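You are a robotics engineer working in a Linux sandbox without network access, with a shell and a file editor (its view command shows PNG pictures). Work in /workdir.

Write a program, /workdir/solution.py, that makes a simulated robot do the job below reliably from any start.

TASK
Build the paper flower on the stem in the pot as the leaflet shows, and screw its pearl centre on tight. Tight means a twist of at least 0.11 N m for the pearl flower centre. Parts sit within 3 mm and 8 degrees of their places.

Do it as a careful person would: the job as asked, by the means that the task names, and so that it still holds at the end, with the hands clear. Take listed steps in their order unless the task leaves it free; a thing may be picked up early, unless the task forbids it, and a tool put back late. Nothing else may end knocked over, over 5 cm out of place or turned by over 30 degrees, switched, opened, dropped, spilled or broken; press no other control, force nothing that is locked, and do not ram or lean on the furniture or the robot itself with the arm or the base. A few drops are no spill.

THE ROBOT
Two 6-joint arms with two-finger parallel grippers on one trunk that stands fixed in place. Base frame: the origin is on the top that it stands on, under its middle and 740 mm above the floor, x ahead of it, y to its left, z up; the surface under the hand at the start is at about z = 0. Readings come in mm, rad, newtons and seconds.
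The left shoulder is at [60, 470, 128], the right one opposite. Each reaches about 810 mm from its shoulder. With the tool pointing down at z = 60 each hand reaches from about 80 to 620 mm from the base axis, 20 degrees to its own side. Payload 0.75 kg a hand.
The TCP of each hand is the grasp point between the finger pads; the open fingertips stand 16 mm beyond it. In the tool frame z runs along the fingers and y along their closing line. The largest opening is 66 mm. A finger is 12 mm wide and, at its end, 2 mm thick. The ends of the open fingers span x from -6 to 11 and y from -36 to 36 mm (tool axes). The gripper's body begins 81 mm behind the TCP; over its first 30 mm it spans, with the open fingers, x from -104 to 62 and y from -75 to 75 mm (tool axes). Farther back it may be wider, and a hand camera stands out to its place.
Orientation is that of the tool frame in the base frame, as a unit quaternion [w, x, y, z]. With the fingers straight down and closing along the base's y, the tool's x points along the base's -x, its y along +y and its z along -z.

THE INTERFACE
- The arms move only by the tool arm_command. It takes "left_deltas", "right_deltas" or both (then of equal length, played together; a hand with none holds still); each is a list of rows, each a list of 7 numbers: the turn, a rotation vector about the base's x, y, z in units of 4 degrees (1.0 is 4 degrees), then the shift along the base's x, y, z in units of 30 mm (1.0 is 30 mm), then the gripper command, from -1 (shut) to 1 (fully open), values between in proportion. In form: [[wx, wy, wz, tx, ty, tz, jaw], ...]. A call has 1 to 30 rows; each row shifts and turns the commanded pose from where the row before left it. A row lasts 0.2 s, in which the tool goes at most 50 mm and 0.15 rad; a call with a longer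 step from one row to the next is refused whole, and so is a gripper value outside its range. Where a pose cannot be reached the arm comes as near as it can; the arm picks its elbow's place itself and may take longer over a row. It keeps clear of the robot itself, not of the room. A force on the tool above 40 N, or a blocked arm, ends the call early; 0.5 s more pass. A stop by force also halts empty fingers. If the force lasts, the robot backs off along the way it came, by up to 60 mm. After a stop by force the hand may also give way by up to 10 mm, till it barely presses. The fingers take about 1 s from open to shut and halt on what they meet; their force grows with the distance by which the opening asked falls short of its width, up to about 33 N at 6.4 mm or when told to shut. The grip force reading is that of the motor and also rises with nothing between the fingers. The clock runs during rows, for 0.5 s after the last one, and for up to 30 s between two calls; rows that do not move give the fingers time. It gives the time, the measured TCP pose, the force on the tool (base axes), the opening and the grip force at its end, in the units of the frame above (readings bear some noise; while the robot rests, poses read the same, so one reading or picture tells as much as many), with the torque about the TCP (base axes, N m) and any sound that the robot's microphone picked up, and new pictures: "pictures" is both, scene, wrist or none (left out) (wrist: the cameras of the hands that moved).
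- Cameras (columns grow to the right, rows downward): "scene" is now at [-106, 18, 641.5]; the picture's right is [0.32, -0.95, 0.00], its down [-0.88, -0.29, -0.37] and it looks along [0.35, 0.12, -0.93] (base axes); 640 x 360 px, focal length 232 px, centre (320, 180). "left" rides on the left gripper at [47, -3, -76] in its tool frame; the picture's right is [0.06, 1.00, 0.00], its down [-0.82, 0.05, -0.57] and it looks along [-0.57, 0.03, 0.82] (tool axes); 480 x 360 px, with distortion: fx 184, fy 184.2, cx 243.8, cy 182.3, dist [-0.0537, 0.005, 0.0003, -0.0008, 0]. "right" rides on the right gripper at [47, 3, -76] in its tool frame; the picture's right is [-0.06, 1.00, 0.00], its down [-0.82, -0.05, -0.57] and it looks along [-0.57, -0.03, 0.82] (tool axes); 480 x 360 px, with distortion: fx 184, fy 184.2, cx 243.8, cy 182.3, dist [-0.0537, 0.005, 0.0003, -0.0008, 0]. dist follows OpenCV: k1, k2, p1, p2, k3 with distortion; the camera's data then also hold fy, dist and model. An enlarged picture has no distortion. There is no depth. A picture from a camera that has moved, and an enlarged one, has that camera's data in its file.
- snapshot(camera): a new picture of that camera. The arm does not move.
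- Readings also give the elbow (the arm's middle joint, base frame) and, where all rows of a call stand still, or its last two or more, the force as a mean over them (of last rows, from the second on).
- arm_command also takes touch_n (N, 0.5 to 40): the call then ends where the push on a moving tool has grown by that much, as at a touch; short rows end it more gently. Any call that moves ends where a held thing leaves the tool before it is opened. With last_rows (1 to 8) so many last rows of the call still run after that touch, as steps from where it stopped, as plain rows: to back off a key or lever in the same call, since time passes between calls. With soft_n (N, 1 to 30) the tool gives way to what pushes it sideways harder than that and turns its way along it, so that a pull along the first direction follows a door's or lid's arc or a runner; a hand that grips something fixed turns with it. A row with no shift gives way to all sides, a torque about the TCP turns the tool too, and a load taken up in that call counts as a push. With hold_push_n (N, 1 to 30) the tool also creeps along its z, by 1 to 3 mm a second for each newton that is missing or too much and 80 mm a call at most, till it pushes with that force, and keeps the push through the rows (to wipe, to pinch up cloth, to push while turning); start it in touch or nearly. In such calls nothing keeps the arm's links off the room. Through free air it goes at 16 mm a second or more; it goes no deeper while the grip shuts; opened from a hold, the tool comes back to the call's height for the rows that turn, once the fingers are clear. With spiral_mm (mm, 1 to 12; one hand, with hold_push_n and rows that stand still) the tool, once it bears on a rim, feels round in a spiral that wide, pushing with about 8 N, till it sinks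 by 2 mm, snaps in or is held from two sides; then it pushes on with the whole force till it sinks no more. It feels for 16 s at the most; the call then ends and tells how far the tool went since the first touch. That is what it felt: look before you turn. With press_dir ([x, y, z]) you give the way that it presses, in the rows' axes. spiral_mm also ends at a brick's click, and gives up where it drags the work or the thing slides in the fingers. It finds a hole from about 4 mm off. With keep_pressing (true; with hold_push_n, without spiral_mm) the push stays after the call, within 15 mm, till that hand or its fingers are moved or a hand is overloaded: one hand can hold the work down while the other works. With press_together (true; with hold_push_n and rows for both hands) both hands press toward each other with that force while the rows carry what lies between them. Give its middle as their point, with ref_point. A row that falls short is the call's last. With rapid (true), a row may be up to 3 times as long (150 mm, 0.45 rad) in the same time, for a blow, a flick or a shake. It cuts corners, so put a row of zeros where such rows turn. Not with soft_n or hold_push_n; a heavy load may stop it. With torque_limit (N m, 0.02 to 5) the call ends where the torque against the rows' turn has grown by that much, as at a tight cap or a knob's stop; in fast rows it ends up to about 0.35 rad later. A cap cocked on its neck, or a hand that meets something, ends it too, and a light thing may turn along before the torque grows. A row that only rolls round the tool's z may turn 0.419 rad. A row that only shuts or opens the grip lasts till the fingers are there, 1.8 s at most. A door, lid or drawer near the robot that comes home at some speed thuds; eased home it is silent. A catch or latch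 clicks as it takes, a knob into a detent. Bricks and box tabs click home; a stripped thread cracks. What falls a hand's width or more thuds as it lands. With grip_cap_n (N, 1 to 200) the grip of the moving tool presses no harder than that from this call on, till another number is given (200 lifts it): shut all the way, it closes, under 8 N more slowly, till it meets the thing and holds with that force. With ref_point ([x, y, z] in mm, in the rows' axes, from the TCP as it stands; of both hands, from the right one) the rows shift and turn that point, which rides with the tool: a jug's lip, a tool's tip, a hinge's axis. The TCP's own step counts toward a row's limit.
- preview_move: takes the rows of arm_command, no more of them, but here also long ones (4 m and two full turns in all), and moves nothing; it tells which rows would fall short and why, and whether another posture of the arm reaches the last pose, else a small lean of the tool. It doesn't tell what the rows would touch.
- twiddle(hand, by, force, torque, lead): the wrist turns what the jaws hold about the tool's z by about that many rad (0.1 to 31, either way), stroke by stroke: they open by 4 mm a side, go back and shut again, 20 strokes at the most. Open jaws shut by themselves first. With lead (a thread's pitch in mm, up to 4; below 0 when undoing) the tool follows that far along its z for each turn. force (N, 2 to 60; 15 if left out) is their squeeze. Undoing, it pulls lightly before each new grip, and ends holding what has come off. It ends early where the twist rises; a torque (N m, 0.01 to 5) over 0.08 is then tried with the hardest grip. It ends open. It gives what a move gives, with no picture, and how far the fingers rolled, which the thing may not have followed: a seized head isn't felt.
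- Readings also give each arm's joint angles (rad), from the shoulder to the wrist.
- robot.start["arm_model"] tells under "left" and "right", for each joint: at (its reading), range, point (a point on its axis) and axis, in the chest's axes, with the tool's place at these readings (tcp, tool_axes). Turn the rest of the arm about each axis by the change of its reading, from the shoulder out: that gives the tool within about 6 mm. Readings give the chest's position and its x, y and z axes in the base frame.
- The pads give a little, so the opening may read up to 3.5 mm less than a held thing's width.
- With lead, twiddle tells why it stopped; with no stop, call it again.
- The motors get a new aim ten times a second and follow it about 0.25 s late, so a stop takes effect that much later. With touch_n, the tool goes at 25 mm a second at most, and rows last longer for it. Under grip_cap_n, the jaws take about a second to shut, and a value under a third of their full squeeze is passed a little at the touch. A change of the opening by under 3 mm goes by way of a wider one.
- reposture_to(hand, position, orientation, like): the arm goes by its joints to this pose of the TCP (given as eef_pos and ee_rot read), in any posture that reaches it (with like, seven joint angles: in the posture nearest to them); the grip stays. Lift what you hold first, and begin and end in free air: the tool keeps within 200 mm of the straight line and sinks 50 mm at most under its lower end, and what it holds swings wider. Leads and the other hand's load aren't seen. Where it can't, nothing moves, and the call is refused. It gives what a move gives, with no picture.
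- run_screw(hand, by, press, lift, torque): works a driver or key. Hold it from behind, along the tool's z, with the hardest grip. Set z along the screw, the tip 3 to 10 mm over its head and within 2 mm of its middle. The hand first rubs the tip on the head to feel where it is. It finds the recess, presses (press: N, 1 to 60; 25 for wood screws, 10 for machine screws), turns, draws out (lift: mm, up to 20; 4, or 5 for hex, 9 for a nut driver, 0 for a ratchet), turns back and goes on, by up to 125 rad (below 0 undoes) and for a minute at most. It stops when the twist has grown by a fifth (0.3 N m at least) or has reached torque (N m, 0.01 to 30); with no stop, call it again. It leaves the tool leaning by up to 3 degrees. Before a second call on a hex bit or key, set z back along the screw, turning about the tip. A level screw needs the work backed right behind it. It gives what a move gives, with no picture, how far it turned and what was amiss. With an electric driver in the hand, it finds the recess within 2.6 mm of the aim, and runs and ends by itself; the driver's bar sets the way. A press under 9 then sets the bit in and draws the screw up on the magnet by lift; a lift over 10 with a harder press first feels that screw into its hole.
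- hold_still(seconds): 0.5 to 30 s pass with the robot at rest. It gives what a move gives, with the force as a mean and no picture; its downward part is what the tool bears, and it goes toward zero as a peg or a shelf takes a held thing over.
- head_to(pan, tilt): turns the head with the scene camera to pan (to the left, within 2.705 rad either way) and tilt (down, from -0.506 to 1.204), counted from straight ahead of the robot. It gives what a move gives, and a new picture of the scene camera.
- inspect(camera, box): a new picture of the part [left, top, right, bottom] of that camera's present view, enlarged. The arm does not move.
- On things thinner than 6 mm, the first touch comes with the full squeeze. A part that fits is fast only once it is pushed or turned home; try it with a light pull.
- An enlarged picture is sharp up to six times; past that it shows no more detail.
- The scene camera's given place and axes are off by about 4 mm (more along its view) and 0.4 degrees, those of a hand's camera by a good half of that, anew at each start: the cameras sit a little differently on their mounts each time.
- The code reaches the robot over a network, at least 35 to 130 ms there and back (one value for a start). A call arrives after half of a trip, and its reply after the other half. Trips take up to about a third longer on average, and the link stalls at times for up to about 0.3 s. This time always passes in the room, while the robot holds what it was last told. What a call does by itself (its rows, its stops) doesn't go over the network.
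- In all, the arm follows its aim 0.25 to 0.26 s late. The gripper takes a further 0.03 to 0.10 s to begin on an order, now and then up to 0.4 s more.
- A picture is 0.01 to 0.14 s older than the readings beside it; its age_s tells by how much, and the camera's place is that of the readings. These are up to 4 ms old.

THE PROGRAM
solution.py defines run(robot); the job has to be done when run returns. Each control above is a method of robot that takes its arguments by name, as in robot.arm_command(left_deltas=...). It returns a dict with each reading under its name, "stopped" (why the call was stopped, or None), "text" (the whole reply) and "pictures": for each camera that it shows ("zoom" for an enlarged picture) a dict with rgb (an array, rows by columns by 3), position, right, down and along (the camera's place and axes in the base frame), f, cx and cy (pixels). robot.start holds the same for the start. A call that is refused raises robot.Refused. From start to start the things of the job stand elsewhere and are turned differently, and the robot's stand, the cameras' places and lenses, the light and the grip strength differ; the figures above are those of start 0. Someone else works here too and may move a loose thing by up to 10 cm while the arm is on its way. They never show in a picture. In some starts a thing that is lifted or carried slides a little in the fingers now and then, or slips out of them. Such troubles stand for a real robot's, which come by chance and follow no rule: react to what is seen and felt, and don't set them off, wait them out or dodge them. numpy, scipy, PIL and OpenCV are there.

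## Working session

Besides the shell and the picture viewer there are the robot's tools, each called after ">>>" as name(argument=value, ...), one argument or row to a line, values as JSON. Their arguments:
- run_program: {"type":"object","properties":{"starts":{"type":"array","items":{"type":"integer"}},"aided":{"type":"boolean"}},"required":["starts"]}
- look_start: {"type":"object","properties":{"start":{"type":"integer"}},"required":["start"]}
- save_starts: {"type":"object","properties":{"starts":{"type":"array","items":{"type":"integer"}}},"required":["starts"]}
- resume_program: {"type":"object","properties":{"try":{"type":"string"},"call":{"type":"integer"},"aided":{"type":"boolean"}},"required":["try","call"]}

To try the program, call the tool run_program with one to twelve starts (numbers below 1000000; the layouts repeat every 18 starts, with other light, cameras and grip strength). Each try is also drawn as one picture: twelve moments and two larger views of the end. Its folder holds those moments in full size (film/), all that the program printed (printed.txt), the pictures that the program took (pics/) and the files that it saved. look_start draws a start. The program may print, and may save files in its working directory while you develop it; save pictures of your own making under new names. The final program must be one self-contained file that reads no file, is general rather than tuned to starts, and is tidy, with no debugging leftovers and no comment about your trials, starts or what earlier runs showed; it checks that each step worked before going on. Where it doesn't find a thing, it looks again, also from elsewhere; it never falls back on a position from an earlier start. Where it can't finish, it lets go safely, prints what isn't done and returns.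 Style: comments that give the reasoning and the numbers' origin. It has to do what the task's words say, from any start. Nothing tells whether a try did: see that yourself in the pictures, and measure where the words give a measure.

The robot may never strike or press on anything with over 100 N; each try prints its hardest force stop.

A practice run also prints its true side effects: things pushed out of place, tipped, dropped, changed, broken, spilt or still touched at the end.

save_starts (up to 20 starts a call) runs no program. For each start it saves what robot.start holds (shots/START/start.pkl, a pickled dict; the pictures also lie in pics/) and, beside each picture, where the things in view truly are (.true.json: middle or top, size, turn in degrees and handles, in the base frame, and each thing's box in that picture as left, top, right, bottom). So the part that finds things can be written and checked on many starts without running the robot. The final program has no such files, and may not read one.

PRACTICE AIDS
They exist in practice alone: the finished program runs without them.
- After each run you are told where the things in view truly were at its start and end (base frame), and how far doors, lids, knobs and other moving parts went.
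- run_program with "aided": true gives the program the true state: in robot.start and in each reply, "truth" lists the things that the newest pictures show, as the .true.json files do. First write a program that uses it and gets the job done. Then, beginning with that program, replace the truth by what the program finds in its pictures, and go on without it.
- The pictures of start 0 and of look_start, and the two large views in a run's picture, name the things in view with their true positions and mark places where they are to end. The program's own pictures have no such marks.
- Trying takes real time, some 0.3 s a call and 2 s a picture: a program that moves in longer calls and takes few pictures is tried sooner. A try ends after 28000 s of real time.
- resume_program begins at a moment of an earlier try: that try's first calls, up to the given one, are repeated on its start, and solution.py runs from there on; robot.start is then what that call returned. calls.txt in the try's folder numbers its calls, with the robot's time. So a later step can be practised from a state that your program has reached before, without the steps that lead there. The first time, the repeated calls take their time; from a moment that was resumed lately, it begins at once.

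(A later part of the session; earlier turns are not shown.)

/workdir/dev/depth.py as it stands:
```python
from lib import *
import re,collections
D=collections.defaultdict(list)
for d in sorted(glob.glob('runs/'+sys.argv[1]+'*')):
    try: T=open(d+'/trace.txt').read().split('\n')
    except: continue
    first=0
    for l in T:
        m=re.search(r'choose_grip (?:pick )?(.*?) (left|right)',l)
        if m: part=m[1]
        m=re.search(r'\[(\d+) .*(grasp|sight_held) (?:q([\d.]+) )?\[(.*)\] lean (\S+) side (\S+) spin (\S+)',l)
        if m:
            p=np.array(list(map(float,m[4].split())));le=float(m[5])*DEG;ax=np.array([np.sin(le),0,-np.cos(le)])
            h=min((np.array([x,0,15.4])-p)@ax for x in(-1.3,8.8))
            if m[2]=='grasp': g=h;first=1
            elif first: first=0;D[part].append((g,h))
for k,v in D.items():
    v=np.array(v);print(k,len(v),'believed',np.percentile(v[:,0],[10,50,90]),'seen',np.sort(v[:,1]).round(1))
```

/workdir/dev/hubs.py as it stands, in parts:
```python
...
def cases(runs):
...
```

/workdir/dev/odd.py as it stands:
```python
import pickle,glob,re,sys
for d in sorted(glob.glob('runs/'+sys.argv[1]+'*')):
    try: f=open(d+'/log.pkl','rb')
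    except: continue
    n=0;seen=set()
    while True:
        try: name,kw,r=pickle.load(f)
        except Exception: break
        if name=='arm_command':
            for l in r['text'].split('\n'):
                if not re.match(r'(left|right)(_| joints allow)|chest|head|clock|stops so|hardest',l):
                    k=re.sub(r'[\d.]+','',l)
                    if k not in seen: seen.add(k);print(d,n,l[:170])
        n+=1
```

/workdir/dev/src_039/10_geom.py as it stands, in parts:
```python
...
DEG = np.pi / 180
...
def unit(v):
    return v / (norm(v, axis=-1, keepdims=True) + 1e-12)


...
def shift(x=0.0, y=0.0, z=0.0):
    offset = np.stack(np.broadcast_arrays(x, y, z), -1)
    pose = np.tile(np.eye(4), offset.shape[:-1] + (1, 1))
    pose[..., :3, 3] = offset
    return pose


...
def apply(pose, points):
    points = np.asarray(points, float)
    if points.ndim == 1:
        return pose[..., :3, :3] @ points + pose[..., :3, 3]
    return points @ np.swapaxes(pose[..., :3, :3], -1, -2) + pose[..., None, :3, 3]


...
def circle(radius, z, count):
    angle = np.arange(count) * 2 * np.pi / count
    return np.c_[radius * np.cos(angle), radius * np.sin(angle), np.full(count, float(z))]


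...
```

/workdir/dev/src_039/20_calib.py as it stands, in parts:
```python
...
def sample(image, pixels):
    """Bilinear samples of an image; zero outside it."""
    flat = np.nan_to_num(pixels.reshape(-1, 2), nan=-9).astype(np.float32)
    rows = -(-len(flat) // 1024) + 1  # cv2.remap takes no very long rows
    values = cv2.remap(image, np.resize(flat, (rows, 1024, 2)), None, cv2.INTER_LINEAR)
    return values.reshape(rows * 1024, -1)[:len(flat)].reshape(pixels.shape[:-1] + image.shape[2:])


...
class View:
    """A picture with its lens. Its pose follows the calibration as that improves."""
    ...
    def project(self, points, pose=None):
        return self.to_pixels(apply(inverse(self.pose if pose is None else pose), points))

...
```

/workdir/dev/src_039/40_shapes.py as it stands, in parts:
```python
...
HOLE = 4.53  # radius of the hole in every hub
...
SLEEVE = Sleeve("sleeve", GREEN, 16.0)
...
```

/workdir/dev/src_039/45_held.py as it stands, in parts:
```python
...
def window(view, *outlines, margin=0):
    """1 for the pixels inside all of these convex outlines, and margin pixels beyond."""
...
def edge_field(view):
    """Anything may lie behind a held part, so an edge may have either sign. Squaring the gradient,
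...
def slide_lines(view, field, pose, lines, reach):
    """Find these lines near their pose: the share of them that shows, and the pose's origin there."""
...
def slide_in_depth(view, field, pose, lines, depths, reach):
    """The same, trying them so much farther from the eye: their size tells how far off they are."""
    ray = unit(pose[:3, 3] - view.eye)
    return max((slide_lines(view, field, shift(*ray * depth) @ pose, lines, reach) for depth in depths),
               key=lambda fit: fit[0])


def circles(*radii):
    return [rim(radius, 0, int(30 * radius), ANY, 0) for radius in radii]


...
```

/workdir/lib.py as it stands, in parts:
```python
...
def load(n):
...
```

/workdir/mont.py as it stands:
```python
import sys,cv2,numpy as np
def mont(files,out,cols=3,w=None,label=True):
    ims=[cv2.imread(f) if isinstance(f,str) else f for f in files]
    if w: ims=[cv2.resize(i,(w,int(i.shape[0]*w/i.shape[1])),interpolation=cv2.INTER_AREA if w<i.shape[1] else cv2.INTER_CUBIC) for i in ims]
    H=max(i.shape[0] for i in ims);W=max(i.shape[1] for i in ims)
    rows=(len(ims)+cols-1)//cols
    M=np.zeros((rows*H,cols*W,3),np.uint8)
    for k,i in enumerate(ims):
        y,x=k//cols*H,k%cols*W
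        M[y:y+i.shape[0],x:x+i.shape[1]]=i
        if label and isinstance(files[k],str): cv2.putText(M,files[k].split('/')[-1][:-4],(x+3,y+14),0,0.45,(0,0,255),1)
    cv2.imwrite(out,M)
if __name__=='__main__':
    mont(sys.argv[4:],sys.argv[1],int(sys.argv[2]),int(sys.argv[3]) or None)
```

```bash
cd /workdir; cat > dev/landed.py <<'E'
import re,glob,sys
K={'leaf':'greepa','slee':'greest','caly':'tealpa','purp':'largpu','pink':'pinkpe','whit':'smalwh','stam':'yellst','pear':'pearfl'}
for d in sorted(glob.glob('runs/'+sys.argv[1]+'*')):
    print('==',d)
    for l in open(d+'/trace.txt'):
        if 'DROP' in l: k=K[l.split()[3][:4]];a=l.strip()
        elif 'LANDED' in l: print(a,'->',re.findall(k+r'(.*? t[\d.]+)',l))
        elif 'SETB' in l and 'purpose' not in l or 'grip pick' in l: print('      ',l.strip()[:130])
E
./py dev/landed.py 042
```

```text
== runs/042_start39
[88 135s] DROP leaf pair 0.49 [324.7 -53.6 266.2] pot [186.7  18.3  -0. ] -> ['[346.0, -71.0, 13.0] t3']
[165 229s] DROP sleeve 0.43 [392.   97.2 190.7] pot [186.6  18.4  -0. ] -> ['[426.0, 134.0, 32.0] t10']
[276 363s] DROP calyx 0.09 [ 400.7 -137.4  200.2] pot [186.6  18.3  -0. ] -> ['[419.0, -155.0, 12.0] t0']
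[369 474s] DROP purple ring 0.35 [167.7 129.7 228.2] pot [186.7  18.4  -0. ] -> ['[179.0, 145.0, 18.0] t9']
       [418 0s] SETBACK the stem does not show through the purple ring
[526 651s] DROP pink ring 0.53 [254.8  21.1 262.6] pot [185.3  18.5  -0. ] -> ['[301.0, 45.0, 16.0] t12']
       [582 0s] SETBACK the stem does not show through the pink ring
[687 843s] DROP white ring 0.16 [ 207.9 -133.   239.9] pot [185.6  18.6  -0. ] -> ['[223.0, -224.0, 13.0] t0']
[783 953s] DROP stamen ring 0.35 [259.7 -31.4 246.2] pot [185.7  18.6  -0. ] -> ['[378.0, 10.0, 6.0] t180']
       [802 0s] choose_grip pick stamen ring right [5.2 0.  8. ] lean -138.0 side 0.0 spin 102.0
[887 1086s] DROP pearl 0.20 [160.3 -83.9 222.4] pot [187.   19.3   0. ] -> ['[149.0, -123.0, 12.0] t0']
== runs/042_start40
[79 126s] DROP leaf pair 0.17 [ 376.9 -135.2  229.2] pot [270.9 -21.1  -0. ] -> ['[407.0, -177.0, 18.0] t0']
[148 217s] DROP sleeve 0.16 [378.9   4.1 196.9] pot [270.9 -21.2  -0. ] -> ['[409.0, 14.0, 10.0] t90']
       [179 0s] SETBACK no hand can take the sleeve as it lies
       [211 0s] SETBACK no hand can take the sleeve as it lies
       [239 0s] SETBACK no hand can take the sleeve as it lies
       [239 0s] SETBACK 4 attempts have failed
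== runs/042_start41
[80 139s] DROP leaf pair 0.69 [278.7 -26.5 232.1] pot [256.7  -1.4  -0. ] -> ['[299.0, -52.0, 14.0] t155']
       [112 0s] SETBACK no hand can take the leaf pair as it lies
       [163 0s] SETBACK the leaf pair is nowhere to be seen
       [194 0s] SETBACK no hand can take the leaf pair as it lies
       [194 0s] SETBACK 4 attempts have failed
== runs/042_start46
[82 126s] DROP leaf pair 0.65 [291.1 -90.8 232.1] pot [281.8 -70.3  -0. ] -> ['[303.0, -99.0, 82.0] t0']
       [105 0s] SETBACK no hand can take the leaf pair as it lies
       [123 0s] SETBACK no hand can take the leaf pair as it lies
       [140 0s] SETBACK no hand can take the leaf pair as it lies
       [140 0s] SETBACK 4 attempts have failed
== runs/042_start47
[77 121s] DROP leaf pair 0.17 [213.6 -54.1 247.1] pot [327.  62.  -0.] -> ['[222.0, -69.0, 12.0] t0']
[159 224s] DROP sleeve 0.74 [324.6  61.3 228.1] pot [327.  62.  -0.] -> ['[349.0, 141.0, 29.0] t0']
       [181 0s] SETBACK no hand can take the sleeve as it lies
       [194 0s] SETBACK no hand can take the sleeve as it lies
       [207 0s] SETBACK no hand can take the sleeve as it lies
       [207 0s] SETBACK 4 attempts have failed
== runs/042_start48
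[78 129s] DROP leaf pair 0.08 [ 396.6 -110.9  209. ] pot [267.    8.1  -0. ] -> ['[406.0, -97.0, 15.0] t15']
[149 221s] DROP sleeve 0.48 [294.1 146.  214. ] pot [267.    8.1  -0. ] -> ['[284.0, 186.0, 29.0] t0']
[236 327s] DROP calyx 0.49 [ 389.6 -183.1  212.3] pot [267.    8.1  -0. ] -> ['[389.0, -210.0, 12.0] t0']
[331 432s] DROP purple ring 0.44 [321.4 103.3 235.6] pot [267.    8.1  -0. ] -> ['[265.0, 133.0, 21.0] t0']
       [382 0s] SETBACK the stem does not show through the purple ring
[472 607s] DROP pink ring 0.66 [204.9  64.6 235.9] pot [271.9  39.2  -0. ] -> ['[167.0, 53.0, 12.0] t0']
       [504 638s] SETBACK no clear way for the right arm
       [504 638s] SETBACK no clear way for the right arm
       [504 638s] SETBACK no clear way for the right arm
       [504 638s] SETBACK 4 attempts have failed
       [504 638s] SETBACK no clear way for the right arm
       [504 638s] SETBACK no clear way for the right arm
       [504 638s] SETBACK no clear way for the right arm
```

```bash
cd /workdir && awk -F'[][ ]' '$2>=360 && $2<=425' runs/042_start48/trace.txt | cut -c1-170; echo; awk -F'[][ ]' '$2>=490' runs/042_start48/trace.txt | cut -c1-170; ./py dev/odd.py 042; grep -B9 "does not show" runs/042_start39/trace.txt | cut -c1-170
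```

```text
[360 454s] set_opening 28.0 -> 28.1 0.1N
[368 462s] feed False 0.8,1.2,-183/0 0.2,-0.2,-184/2 0.5,0.1,-187/0 0.3,-0.7,-187/2 0.3,-0.7,-187/4 0.1,0.3,-187/3 -0.0,0.4,-187/5 0.2,0.3,-187/5 0.1,-2.0,-187/0
[370 464s] settle miss [-0.4  0.4  1.5]
[371 465s] feed True -0.4,0.4,-187/0 -0.3,0.5,-188/0
[371 465s] settle miss [-0.3  0.5  1.5]
[372 466s] set_opening 0 -> 22.9 30.6N
[372 466s] grasp [ 0.9 -0.1 20.2] lean 25.9 side 0.7 spin -29.8 w22.9
[377 0s] sight_held q0.71 [-1.8  0.3 23.5] lean 24.9 side 1.3 spin -29.8 o115
[378 0s]   rec left Covered q0.31 [265.   10.5 224.8] ax[-0.7 -0.9] tilt 1.1 yaw 147.4 o116
[378 0s] sight_petals [-1.8  0.3 23.5] lean 24.9 side 1.3 spin -29.8
[380 484s] glide left to [259.1   9.9 228.1] miss [ 0.6  0.5 -0.2] F[-2.2, 8.0, -5.5]
[382 0s] sight_held q0.71 [-3.   0.4 24.7] lean 25.4 side 1.8 spin -29.8 o117
[382 0s] SETBACK the stem does not show through the purple ring
[386 0s]   rec scene calyx q0.79 [271.3  39.4 128.1] ax[-0.   0.1] tilt 0.1 yaw -8.6 o118
[387 0s]   rec scene Thread q1.00 [272.1  39.2  -0. ] ax[-0. -0.] tilt 0.0 yaw 0.0 o119
[388 0s]   rec scene Covered q0.79 [271.2  40.1  71. ] ax[ 0. -0.] tilt 0.0 yaw 57.2 o120
[390 0s]   rec scene pink ring q0.99 [113.2 240.3   0.9] ax[-0.  0.] tilt 0.0 yaw 45.6 o121
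[391 0s]   rec scene white ring q1.00 [ 105.6 -136.2   -1. ] ax[-0.1 -0. ] tilt 0.1 yaw 47.0 o122
[392 0s]   rec scene stamen ring q0.98 [ 91.1 130.1   0.5] ax[0.4 1.7] tilt 1.8 yaw 13.1 o123
[393 0s]   rec scene pearl q0.74 [ 123.6 -366.7   -0.8] ax[-1.6  2.6] tilt 3.0 yaw 20.8 o124
[396 503s] glide left to [402.5 317.1  39.6] miss [-1.4  1.2 -0.2] F[-0.8, 0.7, -2.5]
[403 510s] feed False -1.5,1.2,-172/0 0.6,-1.2,-173/2 0.3,-0.3,-174/4 0.2,-0.1,-175/2 0.5,0.3,-175/5 -1.1,0.7,-177/2 -0.0,0.3,-177/5 -0.1,0.3,-178/0
[404 512s] set_opening 36.0 -> 35.8 0.1N
[407 0s]   rec scene purple ring q0.94 [407.7 320.8   3.3] ax[-0.8 -0.8] tilt 1.1 yaw -1.8 o125
[407 0s] choose_grip purple ring left [ 1.2  0.  18.7] lean 26.0 side 0.0 spin -36.0
[409 0s]   rec left purple ring q0.76 [406.5 319.4   6.6] ax[-2.5 -1. ] tilt 2.7 yaw -1.3 o126
[409 0s]   fit 2 left purple ring q0.85 [406.1 319.3   6.3] ax[-0.7 -0.7] tilt 1.0 yaw -1.5 o127
[411 526s] glide left to [413.6 324.4  44.7] miss [ 0.4 -1.7  0.7] F[-2.8, 0.8, -1.9]
[412 0s]   rec left purple ring q0.95 [406.2 319.1   5.7] ax[-1.3  1.3] tilt 1.8 yaw 0.1 o128
[412 0s]   fit 3 left purple ring q0.87 [406.1 319.4   5.9] ax[-0.7 -0.6] tilt 1.0 yaw -1.5 o129
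[414 529s] glide left to [413.5 324.5  26.3] miss [-1.3 -0.1  0.7] F[4.5, 0.1, -0.1]
[415 530s] set_opening 28.0 -> 27.7 0.1N
[420 535s] feed False -1.6,-0.8,-184/0 0.8,1.1,-186/2 0.4,0.0,-187/4 0.3,-0.5,-187/3 0.3,-0.5,-187/3 0.0,-0.6,-187/0
[420 535s] settle miss [ 0.  -0.6  1.7]
[424 539s] feed True 0.0,-0.6,-187/3 -0.2,-0.6,-187/3 -0.6,-0.1,-187/3 0.2,0.1,-187/3 -0.1,0.1,-188/0
[424 539s] settle miss [-0.1  0.1  1.3]
[425 540s] set_opening 0 -> 22.9 30.9N
[425 540s] grasp [ 0.7 -0.  19.9] lean 25.3 side 0.3 spin -35.8 w22.9

[490 0s]   rec scene stamen ring q0.98 [ 90.8 129.8   1.9] ax[0.3 1.9] tilt 1.9 yaw 16.8 o149
[491 0s]   rec scene pearl q0.74 [ 123.5 -366.6   -0.5] ax[-1.6  2.5] tilt 3.0 yaw 20.8 o150
[492 0s]   rec scene pink ring q0.97 [166.3  52.7   3.5] ax[0.8 0.1] tilt 0.8 yaw 16.4 o151
[492 0s] choose_grip pink ring right [ 1.2  0.  18.7] lean 26.0 side 0.0 spin -150.0
[494 0s]   rec right pink ring q0.91 [169.5  52.5  -0.7] ax[-0.3  2.2] tilt 2.3 yaw 16.6 o152
[494 0s]   fit 2 right pink ring q0.94 [169.6  52.8  -0.7] ax[-0.7  0.6] tilt 1.0 yaw 16.5 o153
[496 630s] glide right to [160.4  55.1  37.4] miss [-0.1 -0.3  0.4] F[0.0, 5.0, -0.2]
[497 0s]   rec right pink ring q0.91 [169.2  53.3  -0.2] ax[1.5 0.8] tilt 1.7 yaw 16.8 o154
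[497 0s]   fit 3 right pink ring q0.92 [169.6  53.3  -0.5] ax[-0.5  0.5] tilt 0.7 yaw 16.5 o155
[499 633s] glide right to [160.4  55.6  19.7] miss [-0.2 -0.1  0.8] F[-0.1, 5.3, 0.2]
[500 634s] set_opening 28.0 -> 27.7 0.1N
[503 637s] feed True -0.7,0.1,-191/0 0.4,0.7,-193/0 0.4,-0.7,-194/0 0.4,0.3,-194/0
[503 637s] settle miss [0.4 0.3 1.2]
[503 637s] feed True 0.4,0.3,-194/0
[503 637s] settle miss [0.4 0.3 1.2]
[504 638s] set_opening 0 -> 22.9 31.5N
[504 638s] grasp [ 0.3 -0.  19.6] lean 26.3 side 0.3 spin -149.8 w22.9
[504 638s] SETBACK no clear way for the right arm
[504 638s] SETBACK no clear way for the right arm
[504 638s] SETBACK no clear way for the right arm
[504 638s] SETBACK 4 attempts have failed
[504 638s] SETBACK no clear way for the right arm
[504 638s] SETBACK no clear way for the right arm
[504 638s] SETBACK no clear way for the right arm
runs/042_start39 87 heard: thud
runs/042_start40 78 heard: thud
runs/042_start41 79 heard: thud
runs/042_start46 81 heard: thud
runs/042_start47 76 heard: thud
runs/042_start48 77 heard: thud
[408 505s] feed False 0.3,-0.7,-191/4 0.2,-0.9,-191/4 -0.2,-0.6,-191/3 0.3,-0.1,-191/3 0.1,0.1,-191/0
[408 505s] settle miss [0.1 0.1 1.6]
[409 506s] set_opening 0 -> 22.6 33.1N
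[409 506s] grasp [ 0.9 -0.  20.2] lean 25.8 side 0.2 spin -5.0 w22.6
[413 0s] sight_held q0.69 [-1.7  0.3 24.1] lean 26.9 side 1.3 spin -5.0 o125
[414 0s]   rec left Covered q0.35 [193.5  22.5 219.1] ax[-2.6  0.4] tilt 2.6 yaw 26.3 o126
[414 0s] sight_petals [-1.7  0.3 24.1] lean 26.9 side 1.3 spin -5.0
[416 517s] glide left to [195.3  24.7 228.2] miss [ 1.9  0.5 -3.5] F[-1.2, -0.5, -1.2]
[418 0s] sight_held q0.65 [-1.2  1.2 24.3] lean 25.0 side -5.0 spin -4.9 o127
[418 0s] SETBACK the stem does not show through the purple ring
--
[568 696s] grasp [ 0.  -0.1 19.8] lean 26.1 side 0.5 spin -30.4 w22.7
[573 0s] sight_held q0.78 [-1.4  1.  26.3] lean 23.3 side 0.7 spin -30.4 o166
[574 0s]   rec left Covered q0.26 [186.   16.7 219.1] ax[-2.3  0.4] tilt 2.4 yaw 122.6 o167
[574 0s] sight_petals [-1.4  1.  26.3] lean 23.3 side 0.7 spin -30.4
[576 714s] glide left to [178.8  24.4 230.7] miss [ 0.7  0.4 -1.8] F[0.6, -3.4, -0.5]
[578 0s] sight_held q0.70 [-1.2  2.  26.1] lean 24.1 side -4.2 spin -30.4 o168
[578 0s]   tip [183.2  21.1   0.8] moved [-3.   2.3  0.8] hub-tip [ 3.2 -2.6  5.7]
[580 717s] settle miss [ -0.3   1.  201.8]
[582 0s] sight_held q0.71 [-1.7  1.6 26.2] lean 25.3 side -2.7 spin -30.5 o169
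[582 0s] SETBACK the stem does not show through the pink ring
```

View /workdir/runs/042_start48/film.png

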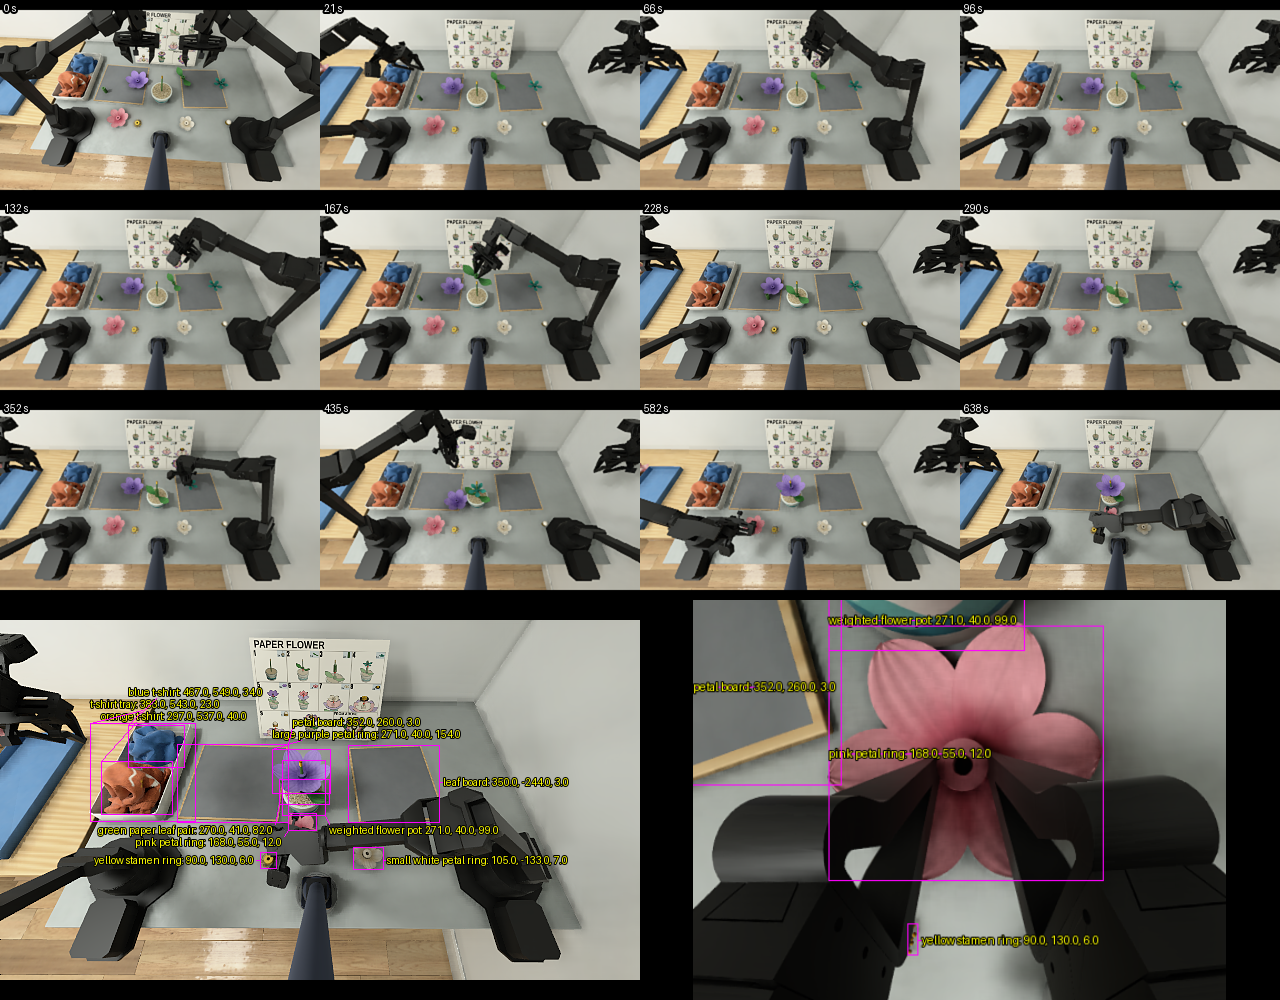

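```bash
cd /workdir && ./py mont.py m.png 4 400 runs/042_start48/o11{5,6,7}.jpg runs/042_start39/o12{5,6,7}.jpg runs/042_start39/o16{8,9}.jpg; ./py dev/depth.py 042; grep -h "Covered" runs/03[679]*/trace.txt | grep -E "left|right" | awk '{print $6}' | sort | tr '\n' ' '
```

```text
leaf pair 4 believed [3.05 3.17 3.32] seen [2.5 3.3 3.5 3.7]
sleeve 2 believed [28.57 28.71 28.84] seen [27.2 29.3]
calyx 2 believed [3.08 3.76 4.45] seen [4.1 6. ]
purple ring 4 believed [3.26 3.36 4.03] seen [3.3 3.4 7.6 7.9]
pink ring 2 believed [3.5  4.   4.49] seen [ 6.  10.1]
white ring 1 believed [5.21 5.21 5.21] seen [5.4]
stamen ring 1 believed [4.36 4.36 4.36] seen [8.6]
pearl 1 believed [4.39 4.39 4.39] seen [3.8]
q0.76 q0.79 q0.80 q0.81 q0.82 q0.82 q0.83 q0.84 q0.84 q0.85 q0.85 q0.85 q0.86 q0.86 q0.86 q0.86 q0.86 q0.87 q0.87 q0.87 q0.88 q0.88 q0.88 q0.88 q0.88 q0.89 q0.90 q0.90 q0.90 q0.90 q0.90 q0.90 q0.90 q0.90 q0.91 q0.91 q0.91 q0.93 q0.93 q0.93 q0.94 q0.94 q0.94 q0.94 q0.94 q0.95 q0.95 q0.95 q0.95 q0.96 q0.96 q0.96 q0.97 q0.97 q0.97 q0.97 q0.98 q0.98 q0.98 q0.98 q0.98 q0.98 q0.98 q0.98 q0.98 q0.99 q1.00 q1.00 q1.00 q1.00 q1.00 q1.00 q1.00 q1.00 q1.00 q1.00 q1.00 q1.00 q1.00 
```

View /workdir/m.png

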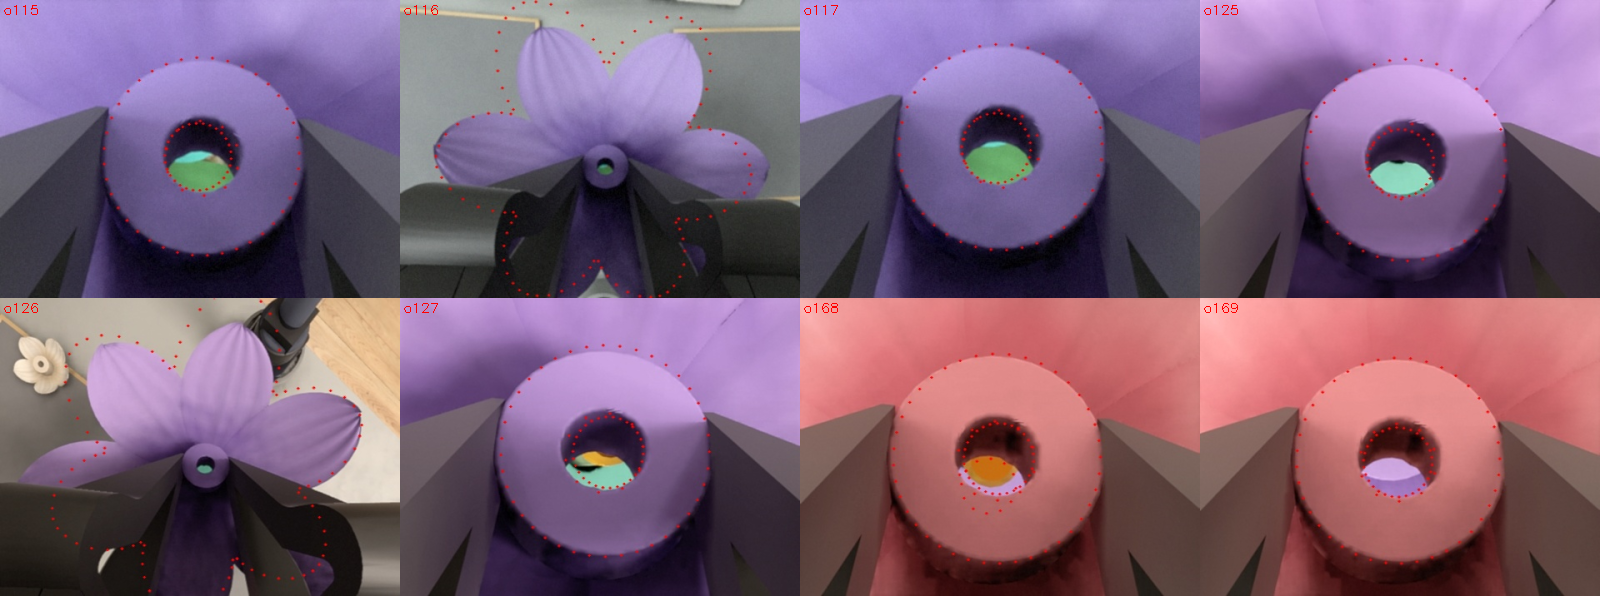

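```bash
cd /workdir && cat dev/hubs.py; cat dev/offline.py | head -40
```

```text
from lib import *
import re
def cases(runs):
  for n in runs:
    L,cal=loadstate(n);part=None
    for l in open(rundir(n)+'/trace.txt'):
        m=re.search(r'choose_grip (?:pick )?(.*?) (left|right)',l)
        if m: part=[p for p in PARTS if p.name==m[1]][0];hand=m[2];k=0
        m=re.search(r'\[(\d+) .*(grasp|sight_held) (q[\d.]+ )?\[(.*)\] lean (\S+) side (\S+) spin (\S+)',l)
        if m and part is not PEARL:
            if m[2]=='grasp': hold=shift(*map(float,m[4].split()))@turn(1,np.pi-float(m[5])*DEG)
            else:
                v=View(L[int(m[1])][2]['pictures']['zoom'],hand,cal);tool=v.pose@inverse(cal.mount(hand));k+=1
                yield n,k,part,v,tool,hold
from lib import *
class FakeEyes:
    """serves saved scene zooms: the one that shows the points largest"""
    def __init__(s,V): s.V=[v for v in V if v.camera=='scene'];s.n=0
    def zoom(s,cam,pts):
        pts=np.array(pts,float);s.n+=1
        ok=[v for v in s.V if v.inside(v.project(pts),-25).mean()>.7]
        return max(ok,key=lambda v:v.f[0]) if ok else max(s.V,key=lambda v:v.inside(v.project(pts),-5).mean())
    def zoom_on(s,cam,c,r): return s.zoom(cam,c+circle(r*.5,0,8))
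if __name__=='__main__':
 for n in sys.argv[1:]:
  L,cal,index=loadrun(n);T=truth(L)
  cal=Calibration(L[0][2]);v=views(L,cal,'scene')[1];cal.find_boards(v);cal.add(v);V=views(L,cal)
  room=Room();room.boxes=np.r_[WALLS,NEIGHBOUR+[0,cal.board_poses()[0][1,3],0]];E=FakeEyes(V);S=Survey(E,cal,room);S.overview=V[1:5];t0=time.time()
  E.zoom,z=(lambda *a:V[0]),E.zoom;S.find_leaflet();E.zoom=z;c=T['flower leaflet'];P=shift(*c['centre'][:2])@turn(2,(c['yaw']+90)*DEG)@shift(-98)@LEAFLET_STAND
  print(n,'leaflet',(room.leaflet-P)[:2,3].round(),rotvec(room.leaflet@inverse(P))[2].round(2),end=' ')
  S.find_pot();print('pot',(S.pot-T['weighted flower pot']['centre'])[:2].round(),end=' | ')
  for name,p in NAMES.items():
    E.n=0;s=S.search(S.overview,p)
    if not s: print(p.name,'NOT FOUND',end=' | ');continue
    S.note_part(p,s.pose);print(p.name[:4],E.n,f"{s.quality:.2f} d{norm((S.places[p]-T[name]['centre'])[:2]):.0f} t{tilt_of(s.pose)/DEG:.0f}/{T[name]['tilt']}",end=' | ')
  print(round(time.time()-t0),'s',flush=True)
```

```bash
cd /workdir && cat > a_.py <<'E'
import sys;sys.path.insert(0,'dev')
from hubs import *
C=[c for c in cases(['42.48','42.39','39.24','39.44','39.37','39.50','36.33','37.22','36.35']) if c[2] is not SLEEVE]
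print(len(C));out=[]
for n,k,part,v,tool,hold in C:
    pose=tool@hold;height=part.height-.6
    field,face=edge_field(v),pose@shift(z=height)
    for depths,reach in((np.arange(-4,10,1.0),8),(np.arange(-.6,.7,.3),.5)):
        upper,face[:3,3]=slide_in_depth(v,field,face,circles(part.radius,HOLE),depths,reach)
    out.append((n,k,part.name,v.rgb.astype(np.uint8),v.pose,v.f,v.centre,face,upper))
pickle.dump(out,open('dev/hubs.pkl','wb'))
E
time ./py a_.py
cat > a_.py <<'E'
from lib import *
R=[]
for n,k,name,rgb,vp,f,c,face,upper in pickle.load(open('dev/hubs.pkl','rb')):
    v=View.__new__(View);v.rgb=rgb.astype(np.float32);v.pose=vp;v.f=f;v.centre=c;v.dist=np.zeros(5);v.size=np.array(rgb.shape[1::-1])
    field=edge_field(v);row=[]
    for margin,reach in((.3,2.9),(-.2,5.5),(-.35,5.5),(0,5.5)):
        hole=window(v,apply(face,circle(HOLE+margin,0,48)))
        lower,bottom=slide_lines(v,field*hole[...,None],face@shift(z=-11.4),circles(HOLE),reach)
        lower/=max(sample(hole,v.project(bottom+circle(HOLE,0,48)@face[:3,:3].T)).mean(),.35)
        row+=[lower,*(unit(face[:3,3]-bottom)@face[:3,:2]/DEG)]
    R.append(row);row=np.array(row)
    if abs(row[1:3]-row[4:6]).max()>2 or row[3]<.65 or abs(row[1:3]-row[7:9]).max()>3: print(n,k,name,round(upper,2),row.round(1))
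R=np.array(R);print(len(R),np.median(abs(R),0),np.percentile(R[:,::3],5,axis=0))
E
./py a_.py
```

```text
158
42.48 1 purple ring 0.88 [ 0.7  1.1  1.2  0.7  1.2 -1.1  0.7  0.6 -1.1  0.7  0.5  0.6]
42.48 2 purple ring 0.86 [ 0.7  1.   1.7  0.6  1.2 -1.6  0.7  0.6 -1.6  0.7  1.   0.6]
42.39 1 purple ring 0.78 [ 0.7 -1.8  1.   0.6 -0.9 -4.   0.6 -0.4 -2.9  0.6 -1.4 -5.2]
42.39 2 purple ring 0.78 [ 0.6  1.4 -5.3  0.6  0.8 -4.3  0.6 -0.3 -3.3  0.7  1.4 -5.3]
42.39 3 purple ring 0.93 [ 1.  -1.1  0.5  0.9  0.1 -1.6  0.9  0.7 -2.2  1.   0.5  0. ]
42.39 1 pink ring 0.86 [ 0.8  2.2  1.3  0.7  0.2 -3.5  0.7  0.2 -3.5  0.7  0.2 -3.5]
42.39 2 pink ring 0.86 [ 0.7  3.1  0.7  0.7  0.1 -1.1  0.7  0.7 -3.2  0.7  1.3 -4.3]
42.39 1 pink ring 0.87 [ 1.  -1.7  1.   0.9 -1.  -1.2  0.8 -1.  -2.2  0.9 -1.1 -0.1]
42.39 2 pink ring 0.86 [ 1.  -0.6  1.   0.9 -0.5 -1.1  0.8 -0.4 -2.2  0.9 -0.5 -0. ]
39.24 2 leaf pair 0.91 [ 0.9  5.   3.   0.8  1.1 -0.6  0.8  1.1  0.5  0.8  0.5 -0.6]
39.24 3 leaf pair 0.92 [ 0.9  1.5 -2.3  0.9  2.2 -0.1  0.9  1.7  0.5  0.9  2.6 -1.2]
39.24 2 purple ring 0.9 [ 1.   1.   1.1  0.9  0.6 -1.6  0.9  1.2 -2.1  0.9  0.5  0. ]
39.44 3 white ring 0.9 [ 0.9  2.6 -1.7  0.8 -0.  -0.5  0.7 -0.4  1.7  0.9  1.  -1.1]
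39.44 3 stamen ring 0.85 [ 1.   1.6  0.1  1.   0.7 -2.2  0.9  1.2 -2.7  1.   2.2 -0.4]
39.37 3 calyx 0.85 [ 1.   1.5 -0.6  0.9 -0.9  2.7  0.9 -0.4  2.2  1.   1.  -0.6]
39.37 1 purple ring 0.91 [ 1.   3.   1.7  0.7  3.2 -1.9  0.6  2.2 -2.   0.9  2.6  0.1]
39.37 2 purple ring 0.93 [ 1.   2.6  1.2  0.9  2.2 -0.4  0.6  2.3 -2.1  1.   2.1  0.7]
39.37 3 purple ring 0.92 [ 1.   2.5  1.7  0.8  0.7 -3.2  0.7  1.8 -3.1  0.9  1.6  0.6]
39.37 3 pink ring 0.92 [ 0.9  0.5  0.6  0.9  2.2 -1.5  0.9  1.6 -1.5  1.   0.5  0.6]
39.50 1 purple ring 0.93 [ 1.  -0.5 -0.   0.9 -1.  -2.2  0.9 -0.4 -2.8  1.  -0.5 -1.1]
39.50 3 purple ring 0.9 [ 1.  -0.6  0.5  0.9 -0.4 -2.2  0.9  0.2 -3.8  1.  -0.5 -1.1]
39.50 1 pink ring 0.89 [ 1.  -1.1  1.   0.9 -0.5 -1.7  0.8 -0.4 -2.8  0.9 -0.5 -1.1]
39.50 2 stamen ring 0.84 [ 0.9 -0.   0.5  0.8 -0.4 -2.1  0.8  0.1 -2.6  0.9 -1.  -1.6]
39.50 3 stamen ring 0.82 [ 0.9 -0.6  0.5  0.9  0.1 -2.7  0.9  0.1 -2.7  0.9  0.6 -1. ]
36.33 1 purple ring 0.9 [ 0.9  4.2 -2.9  0.6 14.7 -2.3  0.5 14.2 -2.3  0.6 14.7 -2.3]
36.33 3 purple ring 0.91 [ 0.6 10.2  0.   0.5 13.3 -3.9  1.   4.3 -3.4  0.6 12.9 -4.9]
36.33 3 pink ring 0.97 [ 1.  -1.6  0.6  0.9  1.1  0.5  0.9  1.7  1.   1.  -1.1  0.6]
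36.33 2 white ring 0.87 [ 0.9 -1.1 -0.5  0.9  0.6  1.6  0.9  1.2  1.6  0.9  0.   0. ]
36.33 3 white ring 0.89 [ 1.  -1.1 -1.   0.9  0.6  1.6  0.9  1.2  1.6  0.9 -0.5  0.6]
36.33 1 stamen ring 0.85 [ 0.7 13.1  5.7  0.7 12.9  1.5  0.7 13.5  2.   0.7 12.4  1. ]
37.22 1 stamen ring 0.66 [ 0.5 -0.9 -4.7  1.  14.   0.2  1.  13.6 -0.4  0.9 11.6 -0.5]
36.35 3 purple ring 0.92 [ 1.  -2.2  1.5  1.   0.  -0.5  0.9  0.6 -0.5  1.   0.  -0.5]
36.35 1 white ring 0.81 [ 1.  -0.6 -1.1  0.9 -0.4  1.7  0.9  0.1  2.2  0.9  0.   0.5]
36.35 2 white ring 0.81 [ 1.  -0.6 -1.1  0.9  0.6  1.6  0.9  0.1  2.2  0.9 -0.5  0.6]
36.35 3 white ring 0.8 [ 1.  -1.1 -0.5  0.9  0.1  1.6  0.8  0.1  2.7  0.9  0.   0.5]
158 [0.95 0.58 0.56 0.93 0.56 0.6  0.89 0.63 1.5  0.95 0.54 0.56] [0.72 0.71 0.68 0.71]
real	0m34.639s
user	0m33.096s
sys	0m1.467s
```

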